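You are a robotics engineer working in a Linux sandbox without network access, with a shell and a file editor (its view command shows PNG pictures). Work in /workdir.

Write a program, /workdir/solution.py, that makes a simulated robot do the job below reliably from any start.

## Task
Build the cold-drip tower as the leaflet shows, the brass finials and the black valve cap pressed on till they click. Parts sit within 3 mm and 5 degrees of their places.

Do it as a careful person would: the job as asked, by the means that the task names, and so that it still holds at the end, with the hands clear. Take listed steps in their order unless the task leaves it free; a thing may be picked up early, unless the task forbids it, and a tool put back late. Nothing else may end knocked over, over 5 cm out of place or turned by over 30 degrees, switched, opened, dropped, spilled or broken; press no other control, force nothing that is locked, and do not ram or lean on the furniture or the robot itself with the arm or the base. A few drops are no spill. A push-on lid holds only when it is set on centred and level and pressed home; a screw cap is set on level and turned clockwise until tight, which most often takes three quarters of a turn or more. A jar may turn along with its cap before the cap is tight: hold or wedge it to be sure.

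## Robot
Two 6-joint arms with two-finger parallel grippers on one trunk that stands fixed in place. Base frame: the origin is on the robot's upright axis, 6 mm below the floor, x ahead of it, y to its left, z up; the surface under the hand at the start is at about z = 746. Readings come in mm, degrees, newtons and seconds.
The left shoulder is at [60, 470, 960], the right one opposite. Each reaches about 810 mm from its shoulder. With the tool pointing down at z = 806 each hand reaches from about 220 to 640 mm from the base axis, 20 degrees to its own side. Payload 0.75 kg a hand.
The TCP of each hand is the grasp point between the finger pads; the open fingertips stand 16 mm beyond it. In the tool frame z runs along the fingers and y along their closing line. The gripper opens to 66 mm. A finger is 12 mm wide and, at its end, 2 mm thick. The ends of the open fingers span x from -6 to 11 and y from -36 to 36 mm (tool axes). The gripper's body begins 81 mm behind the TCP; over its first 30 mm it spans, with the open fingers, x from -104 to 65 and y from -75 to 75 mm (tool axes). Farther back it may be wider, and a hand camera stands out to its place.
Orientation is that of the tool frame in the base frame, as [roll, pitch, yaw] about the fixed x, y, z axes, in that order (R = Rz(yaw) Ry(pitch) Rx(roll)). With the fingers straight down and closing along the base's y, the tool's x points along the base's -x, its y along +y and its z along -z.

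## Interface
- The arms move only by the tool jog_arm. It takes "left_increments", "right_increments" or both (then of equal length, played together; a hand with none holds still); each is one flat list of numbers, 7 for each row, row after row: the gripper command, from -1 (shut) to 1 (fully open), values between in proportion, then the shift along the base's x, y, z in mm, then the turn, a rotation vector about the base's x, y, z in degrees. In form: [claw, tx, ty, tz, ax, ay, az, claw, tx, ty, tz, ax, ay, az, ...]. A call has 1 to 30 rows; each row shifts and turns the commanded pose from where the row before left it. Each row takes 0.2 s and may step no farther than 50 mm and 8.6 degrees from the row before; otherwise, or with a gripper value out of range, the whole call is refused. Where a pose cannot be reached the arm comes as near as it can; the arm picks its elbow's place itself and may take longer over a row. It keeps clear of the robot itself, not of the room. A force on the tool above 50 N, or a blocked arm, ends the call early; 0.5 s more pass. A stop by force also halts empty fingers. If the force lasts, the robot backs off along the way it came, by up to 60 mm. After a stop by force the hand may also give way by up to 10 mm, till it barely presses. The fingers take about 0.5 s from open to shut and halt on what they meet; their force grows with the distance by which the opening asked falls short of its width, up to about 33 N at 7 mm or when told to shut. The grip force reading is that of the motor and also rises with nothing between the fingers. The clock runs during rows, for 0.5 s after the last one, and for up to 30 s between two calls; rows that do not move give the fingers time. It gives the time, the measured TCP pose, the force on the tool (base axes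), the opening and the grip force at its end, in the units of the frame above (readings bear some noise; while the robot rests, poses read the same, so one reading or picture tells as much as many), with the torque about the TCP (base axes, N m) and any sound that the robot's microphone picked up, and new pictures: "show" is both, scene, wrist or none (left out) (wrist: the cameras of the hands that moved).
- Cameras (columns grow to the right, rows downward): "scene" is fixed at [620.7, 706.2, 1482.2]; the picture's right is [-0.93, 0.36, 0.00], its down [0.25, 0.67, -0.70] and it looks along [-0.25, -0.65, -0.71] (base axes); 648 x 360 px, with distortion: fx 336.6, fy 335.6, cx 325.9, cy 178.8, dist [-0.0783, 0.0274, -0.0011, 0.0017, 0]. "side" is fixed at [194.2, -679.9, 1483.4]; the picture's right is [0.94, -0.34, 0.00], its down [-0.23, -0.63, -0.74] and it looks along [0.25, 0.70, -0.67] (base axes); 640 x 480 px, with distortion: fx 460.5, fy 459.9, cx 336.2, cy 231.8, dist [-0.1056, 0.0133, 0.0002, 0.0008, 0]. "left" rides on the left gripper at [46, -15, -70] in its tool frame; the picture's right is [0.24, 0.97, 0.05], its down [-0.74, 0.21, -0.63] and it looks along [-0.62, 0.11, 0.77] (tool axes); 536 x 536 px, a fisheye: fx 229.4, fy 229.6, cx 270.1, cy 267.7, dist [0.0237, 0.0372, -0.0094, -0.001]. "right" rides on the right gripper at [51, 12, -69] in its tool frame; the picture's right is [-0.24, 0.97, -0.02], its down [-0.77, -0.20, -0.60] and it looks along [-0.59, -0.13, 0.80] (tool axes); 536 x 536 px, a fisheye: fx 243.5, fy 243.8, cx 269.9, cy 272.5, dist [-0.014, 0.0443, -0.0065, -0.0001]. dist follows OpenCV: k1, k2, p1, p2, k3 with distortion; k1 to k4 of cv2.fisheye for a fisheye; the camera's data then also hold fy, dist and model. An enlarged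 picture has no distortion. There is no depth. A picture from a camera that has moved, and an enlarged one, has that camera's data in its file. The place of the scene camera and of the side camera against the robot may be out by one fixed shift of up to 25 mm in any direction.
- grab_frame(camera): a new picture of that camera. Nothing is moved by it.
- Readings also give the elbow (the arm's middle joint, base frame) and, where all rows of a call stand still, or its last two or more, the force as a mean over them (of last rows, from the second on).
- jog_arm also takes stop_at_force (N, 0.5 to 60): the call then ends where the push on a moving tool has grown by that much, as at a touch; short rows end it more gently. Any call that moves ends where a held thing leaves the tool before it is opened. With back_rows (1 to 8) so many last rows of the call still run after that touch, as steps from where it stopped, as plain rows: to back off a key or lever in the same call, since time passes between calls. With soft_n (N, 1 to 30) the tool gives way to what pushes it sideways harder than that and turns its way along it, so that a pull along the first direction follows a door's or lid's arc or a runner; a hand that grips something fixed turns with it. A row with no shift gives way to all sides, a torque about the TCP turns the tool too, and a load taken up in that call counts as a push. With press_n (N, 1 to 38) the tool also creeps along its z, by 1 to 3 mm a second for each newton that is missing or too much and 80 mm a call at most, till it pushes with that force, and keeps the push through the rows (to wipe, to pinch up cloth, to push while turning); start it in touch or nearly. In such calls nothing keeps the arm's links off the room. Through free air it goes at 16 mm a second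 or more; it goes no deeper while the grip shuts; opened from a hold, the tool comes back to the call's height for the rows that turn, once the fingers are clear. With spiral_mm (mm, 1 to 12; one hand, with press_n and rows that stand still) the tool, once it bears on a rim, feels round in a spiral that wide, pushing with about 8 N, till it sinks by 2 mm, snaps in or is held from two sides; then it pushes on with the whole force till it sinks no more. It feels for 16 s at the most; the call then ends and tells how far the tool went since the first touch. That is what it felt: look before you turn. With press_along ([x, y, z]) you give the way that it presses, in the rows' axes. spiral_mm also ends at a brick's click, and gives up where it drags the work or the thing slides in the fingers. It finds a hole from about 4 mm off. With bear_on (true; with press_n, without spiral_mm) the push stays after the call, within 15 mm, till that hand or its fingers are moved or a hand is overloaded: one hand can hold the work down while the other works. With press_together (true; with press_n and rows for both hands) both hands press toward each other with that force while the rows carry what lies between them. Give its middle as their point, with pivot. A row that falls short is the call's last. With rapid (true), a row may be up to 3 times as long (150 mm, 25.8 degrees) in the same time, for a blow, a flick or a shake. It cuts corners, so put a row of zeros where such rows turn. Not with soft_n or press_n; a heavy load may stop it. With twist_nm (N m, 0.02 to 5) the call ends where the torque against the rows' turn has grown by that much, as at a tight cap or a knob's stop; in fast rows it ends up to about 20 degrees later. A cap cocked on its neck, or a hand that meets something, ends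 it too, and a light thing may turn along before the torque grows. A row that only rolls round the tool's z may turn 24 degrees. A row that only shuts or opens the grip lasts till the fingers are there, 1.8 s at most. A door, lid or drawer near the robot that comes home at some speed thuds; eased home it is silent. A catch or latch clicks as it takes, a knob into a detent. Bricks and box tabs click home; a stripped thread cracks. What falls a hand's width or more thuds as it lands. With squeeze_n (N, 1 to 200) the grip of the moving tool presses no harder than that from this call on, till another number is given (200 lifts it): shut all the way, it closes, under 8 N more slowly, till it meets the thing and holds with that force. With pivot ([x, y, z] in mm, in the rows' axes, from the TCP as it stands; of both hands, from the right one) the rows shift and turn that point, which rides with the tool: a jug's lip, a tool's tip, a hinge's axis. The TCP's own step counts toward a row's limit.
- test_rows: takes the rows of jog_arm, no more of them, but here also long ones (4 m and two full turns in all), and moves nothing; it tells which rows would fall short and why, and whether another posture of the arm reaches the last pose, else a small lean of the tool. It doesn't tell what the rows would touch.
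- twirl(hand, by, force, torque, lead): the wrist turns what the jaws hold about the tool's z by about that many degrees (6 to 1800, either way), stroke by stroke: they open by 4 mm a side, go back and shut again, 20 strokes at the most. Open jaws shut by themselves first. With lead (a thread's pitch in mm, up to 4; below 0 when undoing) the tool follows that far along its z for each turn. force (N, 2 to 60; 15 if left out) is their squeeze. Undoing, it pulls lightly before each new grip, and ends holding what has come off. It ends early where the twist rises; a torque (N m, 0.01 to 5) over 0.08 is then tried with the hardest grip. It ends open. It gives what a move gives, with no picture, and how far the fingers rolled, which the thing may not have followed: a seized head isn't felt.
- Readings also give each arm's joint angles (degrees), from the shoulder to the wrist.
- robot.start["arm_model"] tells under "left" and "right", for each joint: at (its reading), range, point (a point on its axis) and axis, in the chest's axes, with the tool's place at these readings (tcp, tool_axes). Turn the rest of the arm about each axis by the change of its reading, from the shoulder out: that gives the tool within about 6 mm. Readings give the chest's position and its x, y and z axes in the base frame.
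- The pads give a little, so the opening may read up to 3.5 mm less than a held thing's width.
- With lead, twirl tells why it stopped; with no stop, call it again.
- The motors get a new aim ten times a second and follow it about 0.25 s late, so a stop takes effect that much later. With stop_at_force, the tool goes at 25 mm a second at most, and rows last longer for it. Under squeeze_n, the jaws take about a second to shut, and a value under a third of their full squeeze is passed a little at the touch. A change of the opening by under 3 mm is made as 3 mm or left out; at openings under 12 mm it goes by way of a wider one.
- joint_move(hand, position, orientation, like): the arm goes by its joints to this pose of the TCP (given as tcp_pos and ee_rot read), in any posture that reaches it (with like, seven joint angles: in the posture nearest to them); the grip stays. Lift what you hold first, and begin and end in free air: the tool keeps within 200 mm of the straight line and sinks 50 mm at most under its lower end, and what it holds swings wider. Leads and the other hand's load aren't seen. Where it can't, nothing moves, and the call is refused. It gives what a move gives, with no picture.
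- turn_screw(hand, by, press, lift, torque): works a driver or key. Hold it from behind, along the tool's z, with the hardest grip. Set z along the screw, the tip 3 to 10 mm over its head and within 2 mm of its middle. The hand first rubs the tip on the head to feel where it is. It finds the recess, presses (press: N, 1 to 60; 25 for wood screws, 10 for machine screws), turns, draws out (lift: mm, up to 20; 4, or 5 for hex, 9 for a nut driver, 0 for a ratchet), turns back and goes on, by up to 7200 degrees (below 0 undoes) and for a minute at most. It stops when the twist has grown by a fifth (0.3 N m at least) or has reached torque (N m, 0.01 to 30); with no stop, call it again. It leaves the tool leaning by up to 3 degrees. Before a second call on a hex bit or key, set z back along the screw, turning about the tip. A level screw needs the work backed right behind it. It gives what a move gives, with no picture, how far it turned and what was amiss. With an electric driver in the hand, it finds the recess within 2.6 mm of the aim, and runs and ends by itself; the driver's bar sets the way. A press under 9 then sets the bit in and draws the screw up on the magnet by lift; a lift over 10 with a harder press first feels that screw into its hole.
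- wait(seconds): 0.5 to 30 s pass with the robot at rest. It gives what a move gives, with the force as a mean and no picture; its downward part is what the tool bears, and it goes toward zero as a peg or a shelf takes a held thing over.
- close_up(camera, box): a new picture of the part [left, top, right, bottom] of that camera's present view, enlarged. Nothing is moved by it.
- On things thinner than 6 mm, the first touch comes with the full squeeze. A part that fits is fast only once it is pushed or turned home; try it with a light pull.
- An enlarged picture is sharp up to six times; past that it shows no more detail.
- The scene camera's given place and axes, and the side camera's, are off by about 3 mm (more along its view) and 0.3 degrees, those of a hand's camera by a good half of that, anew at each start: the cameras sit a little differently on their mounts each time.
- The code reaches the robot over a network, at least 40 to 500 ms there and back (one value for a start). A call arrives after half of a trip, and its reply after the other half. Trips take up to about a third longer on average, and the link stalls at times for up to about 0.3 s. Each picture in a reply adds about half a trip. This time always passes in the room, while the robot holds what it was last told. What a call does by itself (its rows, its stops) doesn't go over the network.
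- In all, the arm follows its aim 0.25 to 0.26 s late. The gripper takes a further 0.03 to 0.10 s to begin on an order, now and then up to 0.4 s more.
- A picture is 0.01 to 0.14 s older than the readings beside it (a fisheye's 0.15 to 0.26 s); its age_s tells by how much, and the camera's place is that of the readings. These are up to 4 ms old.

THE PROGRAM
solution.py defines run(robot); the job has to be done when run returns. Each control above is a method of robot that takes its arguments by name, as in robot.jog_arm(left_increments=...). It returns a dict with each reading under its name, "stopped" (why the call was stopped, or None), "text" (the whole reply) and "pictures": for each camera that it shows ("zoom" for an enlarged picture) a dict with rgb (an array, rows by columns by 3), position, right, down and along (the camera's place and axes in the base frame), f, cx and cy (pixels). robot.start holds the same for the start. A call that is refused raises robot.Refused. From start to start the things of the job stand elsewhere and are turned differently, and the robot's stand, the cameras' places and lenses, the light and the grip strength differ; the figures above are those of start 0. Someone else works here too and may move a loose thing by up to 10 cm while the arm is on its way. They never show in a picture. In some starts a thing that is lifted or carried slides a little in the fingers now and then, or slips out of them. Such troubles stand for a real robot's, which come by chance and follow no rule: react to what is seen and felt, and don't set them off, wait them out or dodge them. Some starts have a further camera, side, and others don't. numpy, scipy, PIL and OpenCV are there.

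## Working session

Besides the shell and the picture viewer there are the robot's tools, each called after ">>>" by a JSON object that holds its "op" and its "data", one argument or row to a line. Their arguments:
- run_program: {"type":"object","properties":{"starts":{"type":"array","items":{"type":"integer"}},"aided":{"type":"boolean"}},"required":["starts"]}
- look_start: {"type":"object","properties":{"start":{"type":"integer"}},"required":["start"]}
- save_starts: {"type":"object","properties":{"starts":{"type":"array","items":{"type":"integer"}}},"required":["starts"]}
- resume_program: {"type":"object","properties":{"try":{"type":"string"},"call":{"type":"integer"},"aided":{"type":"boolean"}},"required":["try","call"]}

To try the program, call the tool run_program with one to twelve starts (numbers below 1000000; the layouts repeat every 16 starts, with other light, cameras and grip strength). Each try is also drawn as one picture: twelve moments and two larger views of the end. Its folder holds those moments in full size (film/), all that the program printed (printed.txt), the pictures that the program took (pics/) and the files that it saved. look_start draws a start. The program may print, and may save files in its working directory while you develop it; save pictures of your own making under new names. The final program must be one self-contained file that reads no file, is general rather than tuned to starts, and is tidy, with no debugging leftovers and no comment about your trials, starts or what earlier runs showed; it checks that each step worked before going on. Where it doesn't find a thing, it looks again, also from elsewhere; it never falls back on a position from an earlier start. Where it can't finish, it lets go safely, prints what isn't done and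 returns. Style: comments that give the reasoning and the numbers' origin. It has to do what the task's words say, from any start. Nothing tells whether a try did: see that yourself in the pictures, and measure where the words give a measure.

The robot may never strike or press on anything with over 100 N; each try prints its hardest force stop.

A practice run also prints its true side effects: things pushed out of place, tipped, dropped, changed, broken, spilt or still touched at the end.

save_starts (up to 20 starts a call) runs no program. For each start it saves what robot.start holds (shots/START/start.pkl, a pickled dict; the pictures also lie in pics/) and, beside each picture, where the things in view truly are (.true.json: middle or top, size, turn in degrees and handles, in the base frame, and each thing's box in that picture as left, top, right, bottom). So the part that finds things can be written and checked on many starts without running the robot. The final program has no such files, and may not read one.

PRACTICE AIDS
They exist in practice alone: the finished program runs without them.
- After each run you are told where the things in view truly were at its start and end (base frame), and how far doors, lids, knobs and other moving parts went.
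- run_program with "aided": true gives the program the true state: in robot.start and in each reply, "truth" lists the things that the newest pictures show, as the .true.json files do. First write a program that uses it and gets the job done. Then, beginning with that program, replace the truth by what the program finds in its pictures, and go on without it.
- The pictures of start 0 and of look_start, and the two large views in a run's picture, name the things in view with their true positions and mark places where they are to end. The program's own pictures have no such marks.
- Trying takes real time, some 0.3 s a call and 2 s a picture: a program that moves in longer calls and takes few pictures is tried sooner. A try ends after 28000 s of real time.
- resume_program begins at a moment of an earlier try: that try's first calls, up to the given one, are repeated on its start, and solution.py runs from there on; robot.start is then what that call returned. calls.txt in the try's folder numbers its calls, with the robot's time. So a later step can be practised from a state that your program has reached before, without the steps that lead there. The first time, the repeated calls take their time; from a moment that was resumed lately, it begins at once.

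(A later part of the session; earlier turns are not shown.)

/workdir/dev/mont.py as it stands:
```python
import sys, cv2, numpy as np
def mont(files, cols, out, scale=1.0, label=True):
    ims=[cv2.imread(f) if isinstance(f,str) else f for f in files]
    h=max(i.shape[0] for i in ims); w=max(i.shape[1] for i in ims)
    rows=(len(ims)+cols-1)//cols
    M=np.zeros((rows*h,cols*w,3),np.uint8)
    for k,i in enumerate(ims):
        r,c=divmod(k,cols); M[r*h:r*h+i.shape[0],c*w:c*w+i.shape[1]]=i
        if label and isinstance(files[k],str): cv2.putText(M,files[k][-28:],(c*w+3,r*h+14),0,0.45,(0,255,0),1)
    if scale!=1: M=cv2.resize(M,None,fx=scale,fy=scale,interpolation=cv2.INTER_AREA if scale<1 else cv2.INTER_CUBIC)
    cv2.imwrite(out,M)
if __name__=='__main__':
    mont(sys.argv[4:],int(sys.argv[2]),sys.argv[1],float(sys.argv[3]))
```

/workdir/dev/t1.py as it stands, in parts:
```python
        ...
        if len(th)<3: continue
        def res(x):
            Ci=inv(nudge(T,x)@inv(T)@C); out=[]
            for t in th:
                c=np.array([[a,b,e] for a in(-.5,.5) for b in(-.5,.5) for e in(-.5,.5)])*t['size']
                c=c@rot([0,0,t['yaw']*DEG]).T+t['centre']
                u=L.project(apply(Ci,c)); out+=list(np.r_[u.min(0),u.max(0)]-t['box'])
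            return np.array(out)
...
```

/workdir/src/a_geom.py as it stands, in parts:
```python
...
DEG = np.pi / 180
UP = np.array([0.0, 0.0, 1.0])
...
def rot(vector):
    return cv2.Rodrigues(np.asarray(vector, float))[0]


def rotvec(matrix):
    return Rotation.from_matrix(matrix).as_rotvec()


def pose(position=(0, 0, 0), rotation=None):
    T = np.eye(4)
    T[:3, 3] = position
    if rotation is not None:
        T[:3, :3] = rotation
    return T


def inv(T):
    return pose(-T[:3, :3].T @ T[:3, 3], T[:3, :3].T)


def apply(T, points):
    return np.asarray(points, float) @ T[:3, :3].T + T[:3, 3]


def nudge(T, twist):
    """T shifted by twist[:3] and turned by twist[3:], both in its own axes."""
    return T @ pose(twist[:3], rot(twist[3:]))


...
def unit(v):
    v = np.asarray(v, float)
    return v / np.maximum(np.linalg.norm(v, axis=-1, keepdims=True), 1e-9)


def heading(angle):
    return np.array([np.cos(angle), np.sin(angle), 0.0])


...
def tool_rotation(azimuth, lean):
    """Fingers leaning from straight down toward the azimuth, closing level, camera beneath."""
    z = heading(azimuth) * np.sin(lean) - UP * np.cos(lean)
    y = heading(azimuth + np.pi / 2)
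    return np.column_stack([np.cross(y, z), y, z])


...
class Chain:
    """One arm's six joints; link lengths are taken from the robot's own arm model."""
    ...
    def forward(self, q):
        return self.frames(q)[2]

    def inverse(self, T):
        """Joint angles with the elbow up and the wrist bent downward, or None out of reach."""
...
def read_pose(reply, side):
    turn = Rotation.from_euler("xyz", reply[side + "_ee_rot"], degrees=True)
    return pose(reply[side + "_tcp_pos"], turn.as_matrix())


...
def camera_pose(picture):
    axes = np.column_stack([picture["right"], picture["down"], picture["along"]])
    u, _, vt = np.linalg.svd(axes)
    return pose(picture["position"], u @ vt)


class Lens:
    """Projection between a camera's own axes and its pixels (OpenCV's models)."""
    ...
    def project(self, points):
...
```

```bash
cd /workdir; sed -i "s/th=\[t for t in th if min/th=[t for t in th if 'box' in t and min/" dev/t1.py; sed -i "s/        def res(x):/        if len(th)<3: continue\n        def res(x):/" dev/t1.py; python3 dev/t1.py | cut -c1-200 | head -24; cat shots/0/pics/000_left.true.json | head -c 900
```

```text
0 left dq 0.1 mount [ 48.17 -15.5  -69.42] [-0.62  0.11  0.77] 12 rms0 12.0 rms 11.0 [10.75 -4.84  4.89] [-2.76 -5.7  -0.39] [305.8 300.  199.7] [-0.2, -0.1, 960.0]
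0 right dq 0.2 mount [ 50.84  11.68 -69.74] [-0.59 -0.13  0.8 ] 13 rms0 11.9 rms 9.9 [-32.44  46.49 -86.75] [ 7.46 12.38  0.84] [305.8 300.1 199.8] [-0.2, -0.1, 960.0]
1 left dq 0.12 mount [ 54.37  -9.45 -72.35] [-0.58  0.1   0.81] 3 rms0 7.1 rms 1.7 [  18.6   -13.04 -170.87] [-11.98   6.25  -5.35] [305.8 300.1 199.7] [-0.2, -0.2, 960.1]
1 right dq 0.2 mount [ 49.86  17.25 -75.61] [-0.55 -0.15  0.82] 8 rms0 11.6 rms 7.9 [-27.56  -2.36 -43.59] [1.42 5.66 2.35] [305.8 300.1 199.7] [-0.2, -0.2, 960.1]
2 left dq 0.12 mount [ 52.59 -18.75 -69.76] [-0.58  0.15  0.8 ] 14 rms0 13.4 rms 12.3 [ 4.4  -1.4   0.74] [-0.48 -2.98  2.64] [305.9 299.9 199.7] [0.1, -0.0, 960.1]
2 right dq 0.18 mount [ 51.29  11.48 -75.44] [-0.57 -0.2   0.79] 11 rms0 12.1 rms 9.6 [-106.1   -23.19 -115.62] [-3.44 16.45  0.21] [305.8 300.  199.7] [0.1, -0.0, 960.1]
3 left dq 0.08 mount [ 49.15 -17.27 -70.74] [-0.55  0.09  0.83] 14 rms0 8.0 rms 6.8 [-3.96 -0.25 -5.09] [-1.28 -1.48 -0.59] [305.9 299.9 199.7] [0.0, 0.1, 960.1]
3 right dq 0.12 mount [ 51.84  18.27 -74.12] [-0.57 -0.21  0.79] 7 rms0 11.5 rms 11.2 [ 22.66  10.55 -28.85] [ 4.59 -3.69 -0.2 ] [305.9 299.9 199.7] [0.0, 0.1, 960.1]
4 left dq 0.11 mount [ 55.15 -13.27 -72.24] [-0.6   0.21  0.77] 4 rms0 22.8 rms 15.9 [-124.93  -75.54 -359.84] [-19.96  16.39   3.29] [305.9 299.9 199.7] [0.2, 0.1, 960.1]
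4 right dq 0.13 mount [ 47.4    6.45 -69.86] [-0.6  -0.12  0.79] 10 rms0 15.3 rms 12.7 [-10.98  55.03 -44.14] [2.57 5.39 5.  ] [305.8 300.  199.7] [0.2, 0.1, 960.1]
5 left dq 0.15 mount [ 57.43 -16.85 -75.05] [-0.54  0.15  0.83] 12 rms0 17.8 rms 15.9 [ 9.68 -3.42 -1.39] [-1.55 -5.78  2.07] [305.9 300.  199.7] [0.1, -0.1, 960.0]
5 right dq 0.18 mount [ 50.3   15.05 -74.37] [-0.5  -0.19  0.84] 7 rms0 14.3 rms 13.1 [ 11.72  -8.14 -12.19] [-2.36 -4.31 -0.58] [305.8 300.  199.7] [0.1, -0.1, 960.0]
6 left dq 0.11 mount [ 49.35 -10.26 -71.13] [-0.55  0.17  0.82] 4 rms0 22.7 rms 14.3 [-143.96 -161.56 -238.78] [-28.88  25.72   3.88] [305.8 300.  199.8] [0.1, -0.0, 960.1]
6 right dq 0.11 mount [ 48.34   9.43 -75.37] [-0.56 -0.09  0.82] 8 rms0 10.6 rms 9.3 [45.33 40.67 -3.05] [ 3.95 -6.22  1.17] [305.8 300.  199.7] [0.1, -0.0, 960.1]
7 left dq 0.08 mount [ 53.04 -17.18 -73.87] [-0.58  0.16  0.8 ] 11 rms0 8.8 rms 6.4 [7.09 5.72 4.95] [ 3.87  1.77 -0.7 ] [305.9 300.  199.7] [0.1, -0.1, 960.0]
7 right dq 0.13 mount [ 50.57  17.18 -69.97] [-0.6  -0.16  0.78] 8 rms0 10.6 rms 9.6 [-29.52   4.59 -24.27] [ 0.54  4.86 -2.74] [305.8 300.  199.7] [0.1, -0.1, 960.0]
8 left dq 0.2 mount [ 54.36 -14.   -70.35] [-0.53  0.17  0.83] 11 rms0 15.7 rms 8.7 [ -9.71  -6.84 -16.42] [2.39 0.45 0.84] [305.8 300.  199.7] [0.1, -0.0, 960.0]
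8 right dq 0.11 mount [ 48.42  12.04 -72.49] [-0.58 -0.18  0.79] 10 rms0 12.7 rms 10.8 [32.19  0.51  2.92] [-0.3  -9.21  2.59] [305.8 300.  199.7] [0.1, -0.0, 960.0]
9 left dq 0.06 mount [ 56.59 -13.61 -74.96] [-0.52  0.19  0.83] 10 rms0 12.1 rms 11.1 [ 2.34 -7.42  0.88] [ 2.6  -0.19  0.78] [305.8 300.  199.7] [0.2, 0.1, 960.1]
9 right dq 0.07 mount [ 50.24   9.34 -72.83] [-0.57 -0.15  0.81] 7 rms0 16.5 rms 16.8 [  4.9   -4.33 -40.49] [ 0.95  2.45 -2.85] [305.9 299.9 199.7] [0.2, 0.1, 960.1]
10 left dq 0.13 mount [ 46.54 -12.13 -70.48] [-0.58  0.16  0.8 ] 3 rms0 16.2 rms 12.3 [-241.67 -214.44 -127.89] [-29.35  41.2   -9.22] [305.8 300.  199.8] [-0.1, 0.1, 959.9]
10 right dq 0.09 mount [ 47.95  12.84 -72.53] [-0.52 -0.11  0.85] 9 rms0 15.5 rms 10.0 [  0.22   0.13 -33.1 ] [ 1.69 -2.1   2.46] [305.8 300.  199.7] [-0.1, 0.1, 959.9]
11 left dq 0.14 mount [ 58.98 -12.51 -75.17] [-0.62  0.18  0.76] 3 rms0 13.8 rms 4.9 [-308.48 -365.13 -262.33] [-50.94  24.93  24.92] [305.8 300.  199.8] [0.2, -0.0, 960.0]
11 right dq 0.17 mount [ 55.49  12.6  -73.18] [-0.58 -0.11  0.81] 14 rms0 12.3 rms 10.7 [-14.73   7.73 -36.76] [1.78 4.58 2.56] [305.8 300.  199.8] [0.2, -0.0, 960.0]
{"time_s": 0.0, "things": [{"name": "drip tower base", "centre": [481.0, 73.0, 757.0], "size": [154.0, 140.0, 22.0], "yaw": 71.0, "tilt": 0, "foot_top_z": [746.0, 768.0], "box": [186, 180, 242, 262]}, {"name": "dark post", "centre": [501.0, 466.0, 813.0], "size": [18.0, 18.0, 125.0], "yaw": 48.0, "tilt": 0, "foot_top_z": [750.0, 875.0]}, {"name": "pale post", "centre": [427.0, 460.0, 815.0], "size": [18.0, 18.0, 108.0], "yaw": 156.0, "tilt": 0, "foot_top_z": [761.0, 869.0], "box": [411, 237, 443, 282]}, {"name": "dark post", "centre": [507.0, 415.0, 813.0], "size": [18.0, 18.0, 125.0], "yaw": -68.0, "tilt": 0, "foot_top_z":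 [750.0, 875.0]}, {"name": "pale post", "centre": [443.0, 390.0, 815.0], "size": [18.0, 18.0, 108.0], "yaw": 86.0, "tilt": 0, "foot_top_z": [761.0, 869.0], "box": [380, 236, 402, 260]}, {"name": "dark post", "centre": [513.0, 364.0, 813.0], "size": [18.0, 18.0, 125.0],
```

```bash
cd /workdir; df -h . | tail -1; cat > dev/rec.py <<'E'

# ---- dev recorder
import pickle as _pickle, time as _time, traceback as _tb
np.set_printoptions(precision=2,suppress=True,linewidth=200)
class _Rec:
    def __init__(s,robot):
        s._r=robot; s.start=robot.start; s.Refused=robot.Refused; s.log=[('start',{},s._strip(robot.start),0)]; s.real=0
    def _strip(s,r):
        r=dict(r); r['pictures']={k:{a:(b if a!='rgb' else int(b[::7,::7].astype(np.int64).sum())) for a,b in p.items()} for k,p in r.get('pictures',{}).items()}
        return r
    def note(s,tag,data): s.log.append(('note',tag,data,0))
    def __getattr__(s,n):
        f=getattr(s._r,n)
        def g(**k):
            t=_time.time(); r=f(**k); t=_time.time()-t; s.real+=t
            s.log.append((n,k,s._strip(r),t)); return r
        return g
_run=run
def run(robot):
    global REC
    REC=R=_Rec(robot); t=_time.time()
    try: _run(R)
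    except Exception: print(_tb.format_exc())
    finally:
        _pickle.dump(R.log,open('log.pkl','wb')); print('real %.0f s, in calls %.0f s, cpu %.0f'%(_time.time()-t,R.real,_time.process_time()))
E
cat > dev/basic.py <<'E'
class Arm0:
    def __init__(s,robot,side):
        s.robot=robot; s.side=side; s.ch=Chain(robot.start,side); s.cmd=read_pose(robot.start,side); s.grip=1.0; s.r=robot.start
    def send(s,poses,**k):
        rows=[]
        for T in poses:
            rows.append(np.r_[s.grip,T[:3,3]-s.cmd[:3,3],rotvec(T[:3,:3]@s.cmd[:3,:3].T)/DEG]); s.cmd=T
        for i in range(0,len(rows),30):
            s.r=s.robot.jog_arm(**{s.side+'_increments':np.ravel(rows[i:i+30]).tolist()},**k)
            if s.r['stopped']: print('STOPPED',s.r['stopped']); break
        return s.r
    def line(s,T,step=35,**k):
        d=T[:3,3]-s.cmd[:3,3]; w=rotvec(T[:3,:3]@s.cmd[:3,:3].T)
        n=int(max(np.linalg.norm(d)/step,np.linalg.norm(w)/DEG/7))+1
        return s.send([pose(s.cmd[:3,3]+d*t,rot(w*t)@s.cmd[:3,:3]) for t in list(np.arange(1,n+1)/n)+[1]],**k)
    def joints(s,q,**k):
        q0=s.ch.inverse(s.cmd); n=int(np.abs((q-q0)*[1,1,1,.6,.6,.6]).sum()/DEG/5)+1
        n=max(n,int(np.abs(q-q0)[:3].max()/DEG/3)+1)
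        return s.send([s.ch.forward(q0+(q-q0)*t) for t in list(np.arange(1,n+1)/n)+[1]],**k)
    def park(s):
        sg=1 if s.side=='left' else -1
        s.joints(s.ch.inverse(pose([330,sg*520,1080],tool_rotation(sg*10*DEG,20*DEG))))
def zoom_on(robot,name,pic,P,size):
    C=camera_pose(pic); L=Lens(pic); c=apply(inv(C),P); u=L.project(c); h=size/2/np.linalg.norm(c)*L.f[0]
    b=[max(u[0]-h,0),max(u[1]-h,0),min(u[0]+h,L.size[0]),min(u[1]+h,L.size[1])]
    if b[2]-b[0]<8 or b[3]-b[1]<8: return
    try: return robot.close_up(camera=name,box=[int(x) for x in b])
    except robot.Refused as e: print('refused',e)
E
cat > dev/x_collect.py <<'E'
def run(robot):
    s=robot.start; truth=s['truth']
    A={k:Arm0(robot,k) for k in('left','right')}
    rng=np.random.default_rng(1)
    for a in A.values(): a.park()
    base=np.array([t for t in truth if 'base' in t['name']][0]['centre'])
    for cam in('scene','side'):
        robot.grab_frame(camera=cam)
        for t in truth:
            if 'pale' in t['name']: continue
            zoom_on(robot,cam,s['pictures'][cam],np.array(t['centre']),190)
    for side,a in A.items():
        sg=1 if side=='left' else -1
        qs=[]
        while len(qs)<45:
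            P=np.array([rng.uniform(280,base[0]+30),base[1]+sg*rng.uniform(-50,400),rng.uniform(925,1100)])
            az=np.arctan2(P[1]-sg*470,P[0]-60)+rng.uniform(-40,40)*DEG
            q=a.ch.inverse(pose(P,tool_rotation(az,rng.uniform(-25,45)*DEG)))
            if q is None or q[2]<30*DEG or not 20*DEG<q[4]<120*DEG or abs(q[3])>80*DEG: continue
            qs.append(q)
        cur=a.ch.inverse(a.cmd)
        while qs:
            i=int(np.argmin([np.abs(q-cur).sum() for q in qs])); cur=qs.pop(i)
            a.joints(cur); r=robot.grab_frame(camera=side)
        a.park()
E
cat src/a_geom.py dev/basic.py dev/x_collect.py dev/rec.py > solution.py
```

```text
/dev/vda        252G  1.6G   80G   2% /
```

>>> {"op": "run_program", "data": {
  "starts": [0,16,32,48],
  "aided": true
}}

```text
start 0: the program ran to its end; ended at 333 s after 217 calls; force stops 0; side effects: none; picture: runs/005_start0/film.png
truly, at the start (base frame, mm): drip tower base middle [481.0, 73.0, 757.0], turned 71.0 degrees; dark post middle [501.0, 466.0, 813.0], turned 48.0 degrees; pale post middle [427.0, 460.0, 815.0], turned 156.0 degrees; dark post middle [507.0, 415.0, 813.0], turned -68.0 degrees; pale post middle [443.0, 390.0, 815.0], turned 86.0 degrees; dark post middle [513.0, 364.0, 813.0], turned 170.0 degrees; pale post middle [435.0, 350.0, 815.0], turned -112.0 degrees; tower shelf middle [336.0, 385.0, 777.0], turned -83.0 degrees; tower shelf middle [478.0, -255.0, 777.0], turned -66.0 degrees; drip carafe middle [556.0, -80.0, 797.0], turned -130.0 degrees; grounds cylinder middle [483.0, -114.0, 793.0], turned -163.0 degrees; drip sieve middle [495.0, 282.0, 787.0], turned -176.0 degrees; shower dish middle [401.0, -145.0, 769.0], turned 62.0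 degrees; water tank middle [592.0, -157.0, 800.0], turned 13.0 degrees; valve stem middle [454.0, 315.0, 803.0], turned 12.0 degrees; tank lid middle [500.0, -391.0, 754.0], turned 46.0 degrees
truly, at the end (base frame, mm): drip tower base middle [481.0, 73.0, 757.0], turned 71.0 degrees; dark post middle [501.0, 466.0, 813.0], turned 48.0 degrees; pale post middle [427.0, 460.0, 815.0], turned 156.0 degrees; dark post middle [507.0, 415.0, 813.0], turned -68.0 degrees; pale post middle [443.0, 390.0, 815.0], turned 86.0 degrees; dark post middle [513.0, 364.0, 813.0], turned 170.0 degrees; pale post middle [435.0, 350.0, 815.0], turned -112.0 degrees; tower shelf middle [336.0, 385.0, 777.0], turned -83.0 degrees; tower shelf middle [478.0, -255.0, 777.0], turned -66.0 degrees; drip carafe middle [556.0, -80.0, 797.0], turned -130.0 degrees; grounds cylinder middle [483.0, -114.0, 793.0], turned -163.0 degrees; drip sieve middle [495.0, 282.0, 787.0], turned -176.0 degrees; shower dish middle [401.0, -145.0, 769.0], turned 62.0 degrees; water tank middle [592.0, -157.0, 800.0], turned 13.0 degrees; valve stem middle [454.0, 315.0, 803.0], turned 12.0 degrees; tank lid middle [500.0, -391.0, 754.0], turned 46.0 degrees
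real 252 s, in calls 252 s, cpu 2

start 16: the program ran to its end; ended at 308 s after 217 calls; force stops 0; side effects: none; picture: runs/005_start16/film.png
truly, at the start (base frame, mm): drip tower base middle [481.0, 73.0, 757.0], turned 71.0 degrees; dark post middle [501.0, 466.0, 813.0], turned 48.0 degrees; pale post middle [427.0, 460.0, 815.0], turned 156.0 degrees; dark post middle [507.0, 415.0, 813.0], turned -68.0 degrees; pale post middle [442.0, 390.0, 815.0], turned 86.0 degrees; dark post middle [513.0, 364.0, 813.0], turned 170.0 degrees; pale post middle [435.0, 350.0, 815.0], turned -112.0 degrees; tower shelf middle [336.0, 385.0, 777.0], turned -83.0 degrees; tower shelf middle [478.0, -255.0, 777.0], turned -66.0 degrees; drip carafe middle [556.0, -80.0, 797.0], turned -130.0 degrees; grounds cylinder middle [484.0, -114.0, 793.0], turned -163.0 degrees; drip sieve middle [495.0, 282.0, 787.0], turned -176.0 degrees; shower dish middle [401.0, -145.0, 769.0], turned 62.0 degrees; water tank middle [592.0, -157.0, 800.0], turned 13.0 degrees; valve stem middle [454.0, 315.0, 803.0], turned 12.0 degrees; tank lid middle [500.0, -391.0, 754.0], turned 46.0 degrees
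truly, at the end (base frame, mm): drip tower base middle [481.0, 73.0, 757.0], turned 71.0 degrees; dark post middle [501.0, 466.0, 813.0], turned 48.0 degrees; pale post middle [427.0, 460.0, 815.0], turned 156.0 degrees; dark post middle [507.0, 415.0, 813.0], turned -68.0 degrees; pale post middle [442.0, 390.0, 815.0], turned 86.0 degrees; dark post middle [513.0, 364.0, 813.0], turned 170.0 degrees; pale post middle [435.0, 350.0, 815.0], turned -112.0 degrees; tower shelf middle [336.0, 385.0, 777.0], turned -83.0 degrees; tower shelf middle [478.0, -255.0, 777.0], turned -66.0 degrees; drip carafe middle [556.0, -80.0, 797.0], turned -130.0 degrees; grounds cylinder middle [484.0, -114.0, 793.0], turned -163.0 degrees; drip sieve middle [495.0, 282.0, 787.0], turned -176.0 degrees; shower dish middle [401.0, -145.0, 769.0], turned 62.0 degrees; water tank middle [592.0, -157.0, 800.0], turned 13.0 degrees; valve stem middle [454.0, 315.0, 803.0], turned 12.0 degrees; tank lid middle [500.0, -391.0, 754.0], turned 46.0 degrees
real 236 s, in calls 236 s, cpu 2

start 32: the program ran to its end; ended at 375 s after 216 calls; force stops 0; side effects: none; picture: runs/005_start32/film.png
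truly, at the start (base frame, mm): drip tower base middle [481.0, 73.0, 757.0], turned 71.0 degrees; dark post middle [501.0, 466.0, 813.0], turned 48.0 degrees; pale post middle [427.0, 460.0, 815.0], turned 156.0 degrees; dark post middle [507.0, 415.0, 813.0], turned -68.0 degrees; pale post middle [442.0, 390.0, 815.0], turned 86.0 degrees; dark post middle [513.0, 364.0, 813.0], turned 170.0 degrees; pale post middle [435.0, 350.0, 815.0], turned -112.0 degrees; tower shelf middle [336.0, 385.0, 777.0], turned -83.0 degrees; tower shelf middle [478.0, -255.0, 777.0], turned -66.0 degrees; drip carafe middle [556.0, -80.0, 797.0], turned -130.0 degrees; grounds cylinder middle [484.0, -114.0, 793.0], turned -163.0 degrees; drip sieve middle [495.0, 282.0, 787.0], turned -176.0 degrees; shower dish middle [401.0, -145.0, 769.0], turned 62.0 degrees; water tank middle [592.0, -157.0, 800.0], turned 13.0 degrees; valve stem middle [454.0, 315.0, 803.0], turned 12.0 degrees; tank lid middle [500.0, -391.0, 754.0], turned 46.0 degrees
truly, at the end (base frame, mm): drip tower base middle [481.0, 73.0, 757.0], turned 71.0 degrees; dark post middle [501.0, 466.0, 813.0], turned 48.0 degrees; pale post middle [427.0, 460.0, 815.0], turned 156.0 degrees; dark post middle [507.0, 415.0, 813.0], turned -68.0 degrees; pale post middle [442.0, 390.0, 815.0], turned 86.0 degrees; dark post middle [513.0, 364.0, 813.0], turned 170.0 degrees; pale post middle [435.0, 350.0, 815.0], turned -112.0 degrees; tower shelf middle [336.0, 385.0, 777.0], turned -83.0 degrees; tower shelf middle [478.0, -255.0, 777.0], turned -66.0 degrees; drip carafe middle [556.0, -80.0, 797.0], turned -130.0 degrees; grounds cylinder middle [484.0, -114.0, 793.0], turned -163.0 degrees; drip sieve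 middle [495.0, 282.0, 787.0], turned -176.0 degrees; shower dish middle [401.0, -145.0, 769.0], turned 62.0 degrees; water tank middle [592.0, -157.0, 800.0], turned 13.0 degrees; valve stem middle [454.0, 315.0, 803.0], turned 12.0 degrees; tank lid middle [500.0, -391.0, 754.0], turned 46.0 degrees
real 270 s, in calls 269 s, cpu 2

start 48: the program ran to its end; ended at 305 s after 217 calls; force stops 0; side effects: none; picture: runs/005_start48/film.png
truly, at the start (base frame, mm): drip tower base middle [481.0, 73.0, 757.0], turned 71.0 degrees; dark post middle [501.0, 466.0, 813.0], turned 48.0 degrees; pale post middle [427.0, 460.0, 815.0], turned 156.0 degrees; dark post middle [507.0, 415.0, 813.0], turned -68.0 degrees; pale post middle [443.0, 390.0, 815.0], turned 86.0 degrees; dark post middle [513.0, 364.0, 813.0], turned 170.0 degrees; pale post middle [435.0, 350.0, 815.0], turned -112.0 degrees; tower shelf middle [336.0, 385.0, 777.0], turned -83.0 degrees; tower shelf middle [478.0, -255.0, 777.0], turned -66.0 degrees; drip carafe middle [556.0, -80.0, 797.0], turned -130.0 degrees; grounds cylinder middle [483.0, -114.0, 793.0], turned -163.0 degrees; drip sieve middle [495.0, 282.0, 787.0], turned -176.0 degrees; shower dish middle [401.0, -145.0, 769.0], turned 62.0 degrees; water tank middle [592.0, -157.0, 800.0], turned 13.0 degrees; valve stem middle [454.0, 315.0, 803.0], turned 12.0 degrees; tank lid middle [500.0, -391.0, 754.0], turned 46.0 degrees
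truly, at the end (base frame, mm): drip tower base middle [481.0, 73.0, 757.0], turned 71.0 degrees; dark post middle [501.0, 466.0, 813.0], turned 48.0 degrees; pale post middle [427.0, 460.0, 815.0], turned 156.0 degrees; dark post middle [507.0, 415.0, 813.0], turned -68.0 degrees; pale post middle [443.0, 390.0, 815.0], turned 86.0 degrees; dark post middle [513.0, 364.0, 813.0], turned 170.0 degrees; pale post middle [435.0, 350.0, 815.0], turned -112.0 degrees; tower shelf middle [336.0, 385.0, 777.0], turned -83.0 degrees; tower shelf middle [478.0, -255.0, 777.0], turned -66.0 degrees; drip carafe middle [556.0, -80.0, 797.0], turned -130.0 degrees; grounds cylinder middle [483.0, -114.0, 793.0], turned -163.0 degrees; drip sieve middle [495.0, 282.0, 787.0], turned -176.0 degrees; shower dish middle [401.0, -145.0, 769.0], turned 62.0 degrees; water tank middle [592.0, -157.0, 800.0], turned 13.0 degrees; valve stem middle [454.0, 315.0, 803.0], turned 12.0 degrees; tank lid middle [500.0, -391.0, 754.0], turned 46.0 degrees
real 236 s, in calls 236 s, cpu 2
```

```bash
cd /workdir; ls runs; d=$(ls -d runs/* | tail -1); ls $d; ls $d/pics | grep png | tr '\n' ' ' | cut -c1-900; du -sh $d
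```

```text
002_start0
004_start0
005_start0
005_start16
005_start32
005_start48
calls.txt
film
film.png
log.pkl
pics
printed.txt
solution.py
000_left.png 000_right.png 000_scene.png 000_side.png 007_scene.png 008_zoom.png 009_zoom.png 010_zoom.png 011_zoom.png 012_zoom.png 013_zoom.png 014_zoom.png 015_zoom.png 016_zoom.png 017_zoom.png 018_zoom.png 019_zoom.png 020_zoom.png 021_side.png 022_zoom.png 023_zoom.png 024_zoom.png 025_zoom.png 026_zoom.png 027_zoom.png 028_zoom.png 029_zoom.png 030_zoom.png 031_zoom.png 032_zoom.png 033_zoom.png 034_zoom.png 037_left.png 039_left.png 042_left.png 044_left.png 046_left.png 049_left.png 051_left.png 054_left.png 056_left.png 059_left.png 061_left.png 064_left.png 066_left.png 069_left.png 071_left.png 073_left.png 076_left.png 078_left.png 081_left.png 083_left.png 086_left.png 088_left.png 091_left.png 093_left.png 096_left.png 098_left.png 101_left.png 103_left.png 106_left.png 108_left.png 110_left.png 113_left.png 115_left.png 118_left.png 120_left.png 122_left.png 125_left.png 
55M	runs/005_start48
```

```bash
cd /workdir
cat > dev/load.py <<'E'
import pickle,cv2,glob,numpy as np,sys
sys.path.insert(0,'/workdir/dev')
from mont import mont
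np.set_printoptions(precision=2,suppress=True,linewidth=200)
class Pic(dict):
    def __getitem__(s,k):
        v=dict.__getitem__(s,k)
        if k=='rgb' and not isinstance(v,np.ndarray):
            v=s['rgb']=np.ascontiguousarray(cv2.imread(s['file'])[:,:,::-1])
        return v
def load(run):
    log=pickle.load(open(f'/workdir/runs/{run}/log.pkl','rb')); n=-1; out=[]
    files=sorted(glob.glob(f'/workdir/runs/{run}/pics/*.png'),key=lambda f:int(f.split('/')[-1].split('_')[0]))
    by={}
    for f in files: by.setdefault(f.split('_')[-1][:-4],[]).append(f)
    for name,k,r,t in log:
        if name!='note':
            for c in list(r['pictures']):
                r['pictures'][c]=Pic(r['pictures'][c]); r['pictures'][c]['file']=by[c].pop(0) if by.get(c) else None
        out.append((name,k,r))
    return out
E
python3 - <<'E'
import sys; sys.path.insert(0,'dev')
from load import *
f=sorted(glob.glob('runs/005_start16/pics/*_left.png'))[1::8]+sorted(glob.glob('runs/005_start32/pics/*_right.png'))[1::8]
mont(f[:12],4,'out/m.png',0.9)
E
```

```text
(no output)
```

View /workdir/out/m.png

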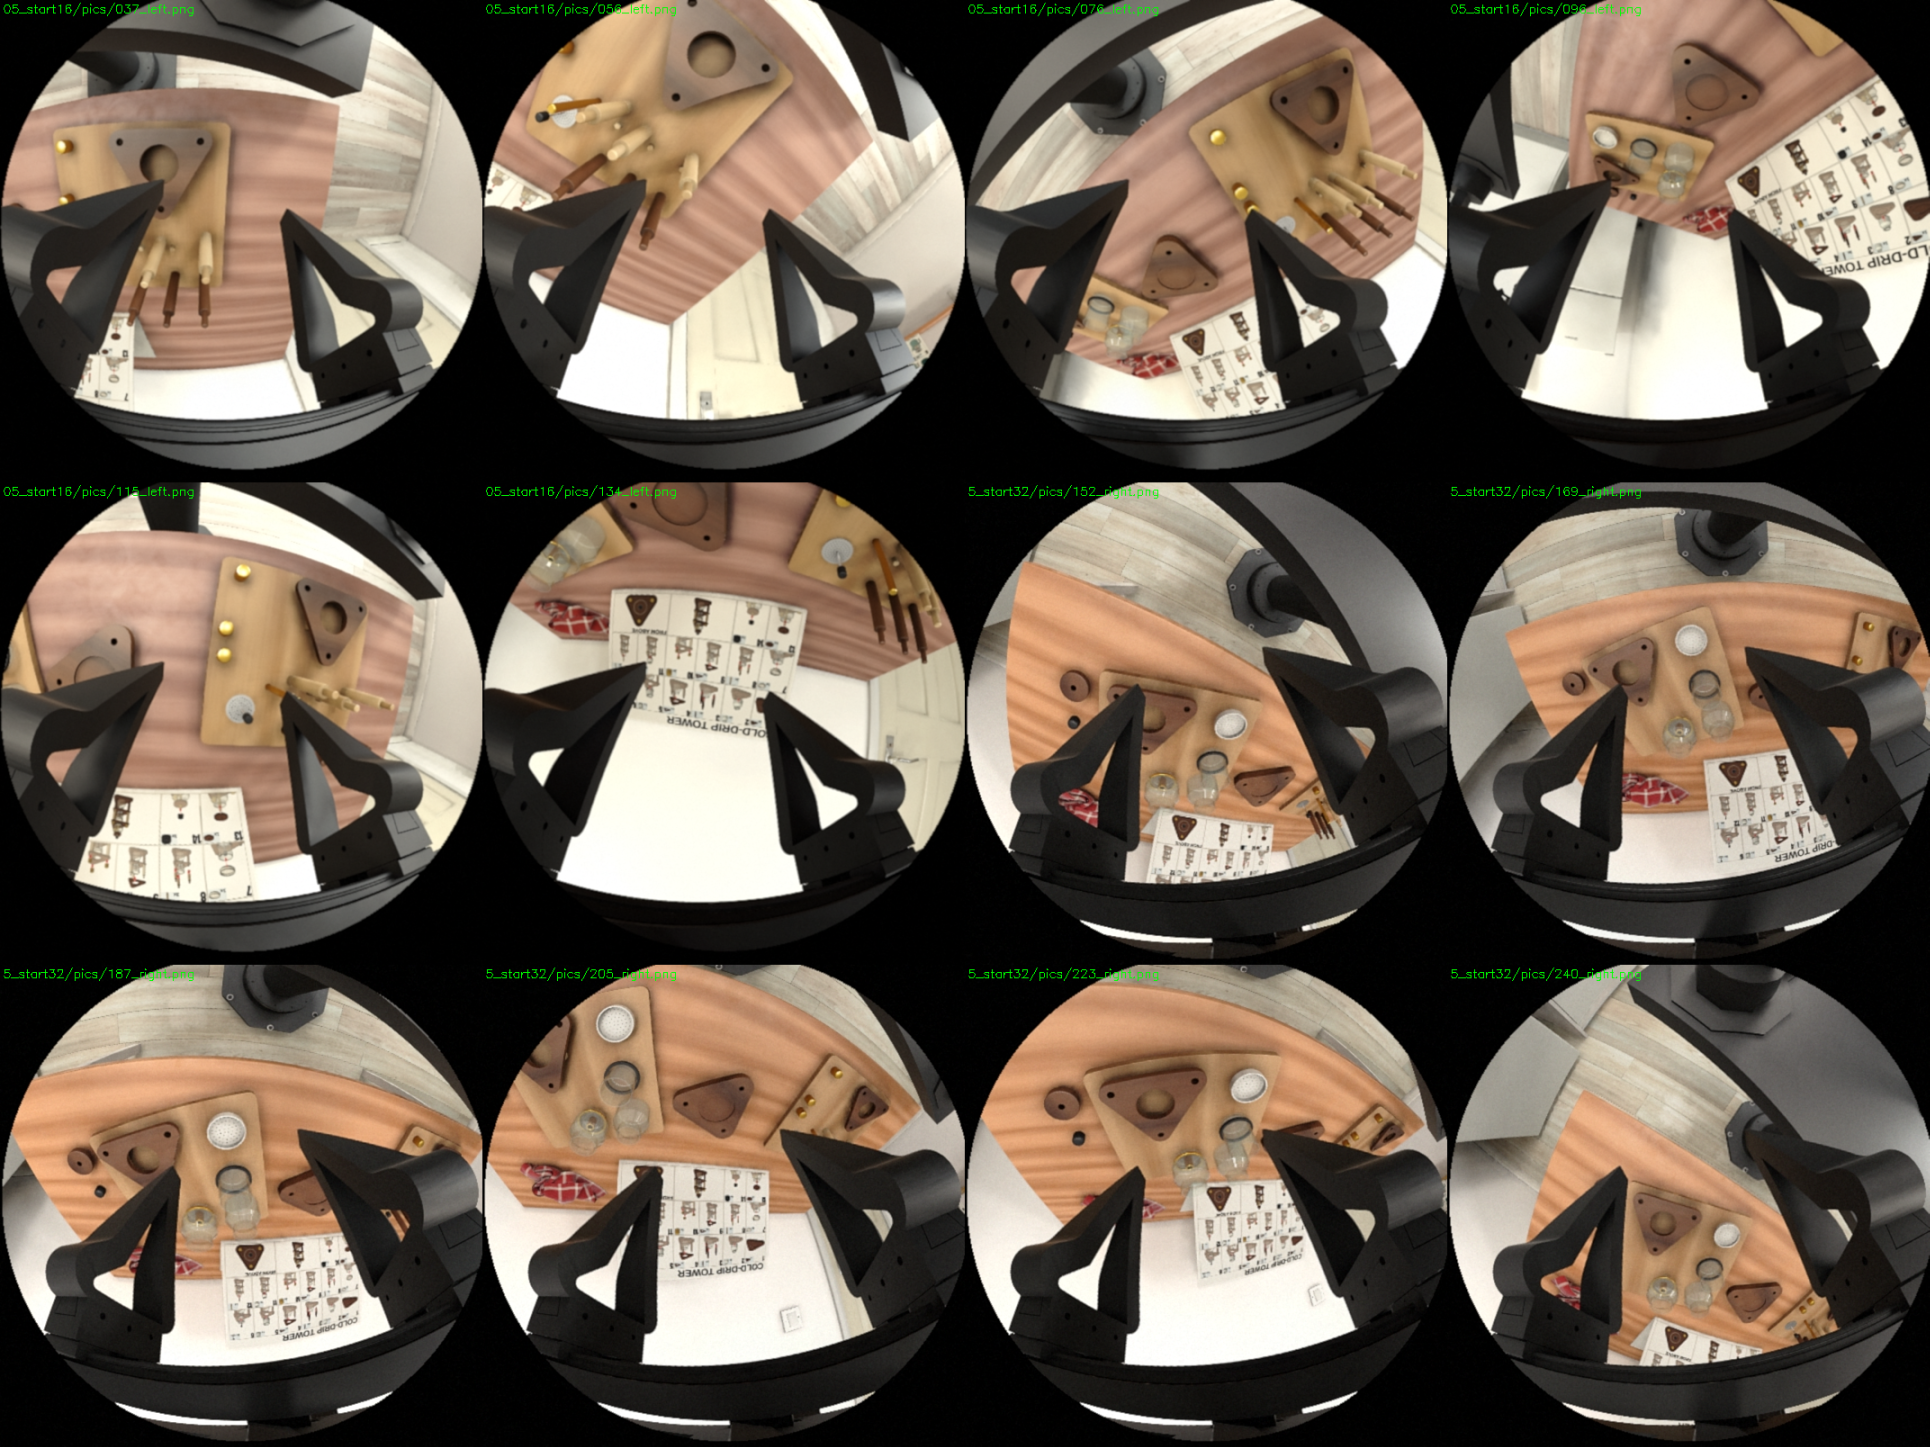

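```bash
cd /workdir; cat > dev/t2.py <<'E'
exec(open('src/a_geom.py').read())
import sys; sys.path.insert(0,'dev')
from load import *
import json
D={}
for s in range(16):
    for f in glob.glob(f'shots/{s}/pics/*.true.json'):
        for t in json.load(open(f))['things']: D.setdefault(t['name'],{})[s]=t
names=list(D)
M=np.array([np.concatenate([D[n][s]['size'] for n in names]) for s in range(16)])
u,w,vt=np.linalg.svd(M); nom=np.abs(vt[0]); nom*=112/nom[names.index('valve stem')*3+2]; sc=M@nom/(nom@nom)
print(sc.round(3).tolist())
for i,n in enumerate(names): print(n,nom[3*i:3*i+3], 'foot',np.median([(D[n][s]['foot_top_z'][0]-D['drip tower base'][s]['foot_top_z'][0])/sc[s] for s in range(16)]).round(2))
pickle.dump(sc,open('dev/scales.pkl','wb'))
# rectified views
def rect(p,c,s,h):
    C=camera_pose(p); L=Lens(p); d=unit((C[:3,3]-c)*[1,1,0]); e=np.cross(UP,d); k=4
    X,Z=np.meshgrid(np.arange(-60,60,1/k),np.arange(h+45,-55,-1/k))
    u=L.project(apply(inv(C),c+s*(X[...,None]*e+Z[...,None]*UP))).astype(np.float32)
    return cv2.remap(p['rgb'][:,:,::-1],u[...,0],u[...,1],cv2.INTER_CUBIC)
for st in (0,16,32,48):
    log=load(f'005_start{st}')
    print(st,[(c,log[0][2]['pictures'][c]['position'],log[0][2]['pictures'][c]['f']) for c in('scene','side')],[r['pictures']['zoom']['f'] for n,k,r in log if n=='close_up'][::6])
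E
python3 dev/t2.py
```

```text
[0.928, 0.949, 1.07, 1.012, 1.035, 1.016, 1.051, 0.963, 0.981, 0.98, 1.072, 1.013, 1.0, 0.926, 1.021, 0.937]
drip tower base [166.22 150.67  23.88] foot 0.0
dark post [ 18.98  18.98 135.  ] foot 4.31
pale post [ 18.98  18.98 116.89] foot 15.88
tower shelf [148.23 132.62   9.91] foot 27.99
drip carafe [71.89 71.89 77.91] foot 15.88
grounds cylinder [65.06 65.06 69.94] foot 15.88
drip sieve [47.   47.   57.03] foot 15.88
shower dish [58.04 58.04 17.98] foot 15.88
water tank [75.84 74.08 84.98] foot 15.88
valve stem [  9.91   9.91 112.  ] foot 4.94
tank lid [58.04 58.04 16.98] foot 15.8
0 [('scene', array([ 620.7,  706.2, 1482.2]), 336.6), ('side', array([ 194.2, -679.9, 1483.4]), 460.5)] [1817.5, 1958.4, 2413.9, 2146.7, 3074.2]
16 [('scene', array([ 609.4,  940.7, 1760.7]), 454.3), ('side', array([-134.3, -766.9, 1761.2]), 603.9)] [2511.0, 2669.7, 3107.3, 3157.7, 3874.5]
32 [('scene', array([ 675. ,  703.8, 1461.3]), 356.2), ('side', array([-859. , 1226.3, 2193.4]), 592.0)] [1819.9, 1918.6, 2400.7, 6153.5, 5342.6]
48 [('scene', array([ 637.5,  915. , 1781.4]), 463.5), ('side', array([   1.4,  704.9, 1363.6]), 541.8)] [2514.4, 2669.7, 3086.6, 3004.6, 2063.5]
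```

```bash
cd /workdir
cat > dev/fit0.py <<'E'
# offline edge fitting for geometry
exec(open('/workdir/src/a_geom.py').read())
import sys; sys.path.insert(0,'/workdir/dev')
from load import *
def circle(r,z,c=(0,0),n=None):
    n=n or 40; a=(np.arange(n)+.5)*2*np.pi/n
    return np.column_stack([c[0]+r*np.cos(a),c[1]+r*np.sin(a),z+0*a]),np.column_stack([-np.sin(a),np.cos(a),0*a])
def tri(R,c,z):
    P=[];T=[]
    for k in range(3):
        a=k*2*np.pi/3
        for b in a+np.linspace(-50,50,8)*DEG: P.append(heading(a)*R+heading(b)*c+UP*z);T.append(heading(b+np.pi/2))
        for t in np.linspace(.03,.97,16): P.append(heading(a)*R*(1-t)+heading(a+2*np.pi/3)*R*t+heading(a+np.pi/3)*c+UP*z);T.append(heading(a+np.pi/3+np.pi/2))
    return np.array(P),np.array(T)
def plate(R,c,rh,rc,h,eye):
    E=[tri(R,c,h),circle(rc,h)]+[circle(rh,h,heading(k*2*np.pi/3)*R,16) for k in range(3)]
    return np.vstack([e[0] for e in E]),np.vstack([e[1] for e in E])
class V:
    def __init__(s,p):
        s.p=p; s.L=Lens(p); s.C=camera_pose(p); im=cv2.GaussianBlur(p['rgb'].astype(np.float32),(0,0),0.6)
        s.gx=cv2.Sobel(im,-1,1,0)/8; s.gy=cv2.Sobel(im,-1,0,1)/8; s.lum=cv2.GaussianBlur(im.mean(2),(0,0),2)
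        s.ok=np.ones(s.lum.shape,np.float32)
        if s.L.model=='fisheye':
            m=((im.max(2)<95)&(im[...,0]-im[...,2]<10)).astype(np.uint8); m=cv2.morphologyEx(m,cv2.MORPH_OPEN,np.ones((9,9))); s.ok=1-cv2.dilate(m,np.ones((9,9))).astype(np.float32)
    def at(s,im,u):
        u=u.astype(np.float32); return cv2.remap(im,u[...,0],u[...,1],cv2.INTER_LINEAR)
    def resp(s,u,n):
        gx=s.at(s.gx,u); gy=s.at(s.gy,u)
        a=np.linalg.norm(gx*n[...,:1]+gy*n[...,1:],axis=-1); b=np.linalg.norm(gy*n[...,:1]-gx*n[...,1:],axis=-1)
        return np.maximum(a-b,0)/(s.at(s.lum,u)+40)*s.at(s.ok,u)
    def proj(s,T,P,Tn):
        c=apply(T,P); u=s.L.project(c); t=unit(s.L.project(c+Tn@T[:3,:3].T*.1)-u); return u,np.column_stack([t[:,1],-t[:,0]])
    def match(s,u,n,sig):
        K=int(3*sig)+2; o=np.arange(-K,K+.1,.5); g=s.resp(u[:,None]+o[None,:,None]*n[:,None],n[:,None])
        pk=np.zeros_like(g,bool); pk[:,2:-2]=(g[:,2:-2]>=g[:,1:-3])&(g[:,2:-2]>g[:,3:-1])
        sc=pk*g/(g+.05)*np.exp(-.5*(o/sig)**2); j=np.clip(sc.argmax(1),2,len(o)-3); i=np.arange(len(u))
        a,b,c=g[i,j-2],g[i,j],g[i,j+2]; d=np.clip(.5*(a-c)/np.minimum(a-2*b+c,-1e-6),-.6,.6)
        return u+n*(o[j]+d)[:,None],sc[i,j]**2
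def gn(x,items,sigs,prior):
    """items: list of (view, fn(x)->(T,P,Tn), idx)"""
    x0=x.copy()
    for sig in sigs:
        H=np.diag(1/prior**2); b=-(x-x0)/prior**2; st=[]
        for v,fn,idx in items:
            u,n=v.proj(*fn(x)); m,w=v.match(u,n,sig); r=((m-u)*n).sum(1); J=[]
            for i in idx:
                y=x.copy(); y[i]+=1e-4; T,P,_=fn(y); J.append(((v.L.project(apply(T,P))-u)*n).sum(1)/1e-4)
            J=np.array(J).T; w=w/(.3*sig)**2; H[np.ix_(idx,idx)]+=J.T@(J*w[:,None]); b[idx]+=J.T@(w*r); st.append((np.mean(w*(.3*sig)**2),np.sqrt((w*r*r).sum()/(w.sum()+1e-9))))
        x=x+np.linalg.solve(H,b)
    return x,np.array(st),H
def draw(v,items,x):
    im=v.p['rgb'][:,:,::-1].copy()
    for w,fn,idx in items:
        if w is v:
            for p in v.proj(*fn(x))[0]:
                if np.abs(p).max()<2000: cv2.circle(im,tuple((p*16).astype(int).tolist()),10,(0,255,0),-1,cv2.LINE_AA,4)
    return im
E
cat > dev/t3.py <<'E'
exec(open('dev/fit0.py').read())
S=0.928; OUT={}
for st in (0,16,32,48):
    log=load(f'005_start{st}'); truth=log[0][2]['truth']; pl=[t for t in truth if 'tower' in t['name']]
    # x: geometry 8, plates 3x3, cams 2x6
    x=np.r_[67,25,6,37,67,16,6,28.5,np.zeros(21)]
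    def ppose(x,i):
        t=pl[i]; yaw=t['yaw']*DEG; Y=yaw+YO[i]*DEG
        c=np.array(t['centre'])-heading(Y)*67/4*S; c[2]=746+(0 if i==0 else 28*S)
        return pose(c+np.r_[x[8+3*i:10+3*i],0],rot([0,0,Y+x[10+3*i]]))
    items=[]; ims=[]; YO=[90,90,90]
    Z=[(k['camera'],V(r['pictures']['zoom'])) for n,k,r in log if n=='close_up']
    def mk(v,i,ci):
        def fn(x):
            P,Tn=plate(*(x[:4] if i==0 else x[4:8]),24 if i==0 else 10,None)
            return inv(nudge(v.C,x[17+6*ci:23+6*ci]))@ppose(x,i),P*S,Tn
        return fn
    for ci,cam in enumerate(('scene','side')):
        sh=[]
        for i in range(3):
            v=min([v for c,v in Z if c==cam],key=lambda v:np.linalg.norm(v.L.project(apply(inv(v.C),pl[i]['centre']))-v.L.size/2))
            fn=mk(v,i,ci); best=(-1,)
            for yo in (90,-90):
                YO[i]=yo; u,n=v.proj(*fn(x)); g=np.mgrid[-80:81:2,-80:81:2].reshape(2,-1).T
                r=v.resp(u[None,::2]+g[:,None],n[None,::2]); sc=(r/(r+.05)).mean(1)
                if sc.max()>best[0]: best=(sc.max(),yo,g[sc.argmax()])
            print(st,cam,i,best); YO[i]=[90,-90,-90][i]
            if best[0]>.3:
                sh.append(-best[2]/v.L.f[0]*fn(x)[0][2,3]); items.append((v,fn,list(range(8))+list(range(8+3*i,11+3*i))+list(range(17+6*ci,23+6*ci))))
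        if sh: x[17+6*ci:19+6*ci]=np.median(sh,0)
    prior=np.r_[[1e-3]*8,[.5,.5,.01]*3,[20,20,20,.005,.005,.005]*2]
    x,stt,H=gn(x,items,[12,12,8,8,5,5,3,3],prior); prior[:8]=3
    x,stt,H=gn(x,items,[3,3,2,2,1,1,1],prior)
    print(st,x[:8],x[17:],stt.T)
    OUT[st]=(x,[ppose(x,i) for i in range(3)])
    if st==0: mont([draw(v,items,x) for v,_,_ in items],3,'out/m.png',0.8)
pickle.dump(OUT,open('dev/cal005.pkl','wb'))
E
python3 dev/t3.py
```

```text
0 scene 0 (np.float64(0.4730548189067914), 90, array([-22,  18]))
0 scene 1 (np.float64(0.4387960699290644), 90, array([-14,  22]))
0 scene 2 (np.float64(0.6063811415188423), 90, array([-26,  10]))
0 side 0 (np.float64(0.3775348263043045), 90, array([ 28, -18]))
0 side 1 (np.float64(0.5827755096921667), 90, array([ 36, -14]))
0 side 2 (np.float64(0.169899133540156), -90, array([ 54, -48]))
0 [66.65 25.92  5.29 37.63 67.44 15.86  6.53 28.82] [ 17.44 -15.61   5.29  -0.01  -0.01  -0.   -28.58   9.82  -9.3    0.     0.02  -0.01] [[0.59 0.03 0.07 0.36 0.04]
 [0.28 0.39 0.58 0.33 0.58]]
16 scene 0 (np.float64(0.6113563156309767), 90, array([-22,   2]))
16 scene 1 (np.float64(0.6112584097682884), 90, array([-22,   4]))
16 scene 2 (np.float64(0.6523305826904652), 90, array([-24,   0]))
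16 side 0 (np.float64(0.5878674776642455), 90, array([ 36, -30]))
16 side 1 (np.float64(0.6062945984144852), 90, array([ 42, -30]))
16 side 2 (np.float64(0.25471260957487346), 90, array([ 34, -34]))
16 [65.98 25.94  5.14 37.19 67.32 16.32  7.38 28.5 ] [21.05 -8.08  3.77 -0.   -0.01 -0.   -8.2  10.77 -9.09 -0.   -0.   -0.  ] [[0.54 0.03 0.07 0.59 0.04]
 [0.3  0.68 0.48 0.26 0.68]]
32 scene 0 (np.float64(0.6298710030035031), 90, array([-34,   4]))
32 scene 1 (np.float64(0.5643450249463344), 90, array([-30,   4]))
32 scene 2 (np.float64(0.7366817283549907), 90, array([-36,   2]))
32 side 0 (np.float64(0.23060564467330869), 90, array([-26, -22]))
32 side 1 (np.float64(0.6331112569558279), 90, array([-24, -28]))
32 side 2 (np.float64(0.6675100999780295), 90, array([-30, -20]))
32 [66.33 25.97  5.33 37.51 67.34 15.82  6.6  28.56] [21.75 -4.24  2.   -0.   -0.01 -0.   37.57  5.36  6.01 -0.   -0.01  0.01] [[0.64 0.02 0.06 0.04 0.04]
 [0.26 0.74 0.57 0.45 0.56]]
48 scene 0 (np.float64(0.4945572142630807), 90, array([-6, 32]))
48 scene 1 (np.float64(0.4734101044792072), 90, array([ 4, 36]))
48 scene 2 (np.float64(0.5791158979649615), 90, array([-8, 22]))
48 side 0 (np.float64(0.44310159293685214), 90, array([-38,  22]))
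48 side 1 (np.float64(0.3904238770247462), 90, array([-42,  28]))
48 side 2 (np.float64(0.44532925979010746), 90, array([-34,  20]))
48 [65.97 25.89  5.23 37.31 66.48 16.21  5.24 30.17] [ 12.74 -33.7    9.3   -0.01  -0.01  -0.    13.27  -9.39  11.57   0.     0.     0.  ] [[0.42 0.06 0.04 0.59 0.02 0.05]
 [0.47 0.55 0.52 0.33 0.73 0.75]]
```

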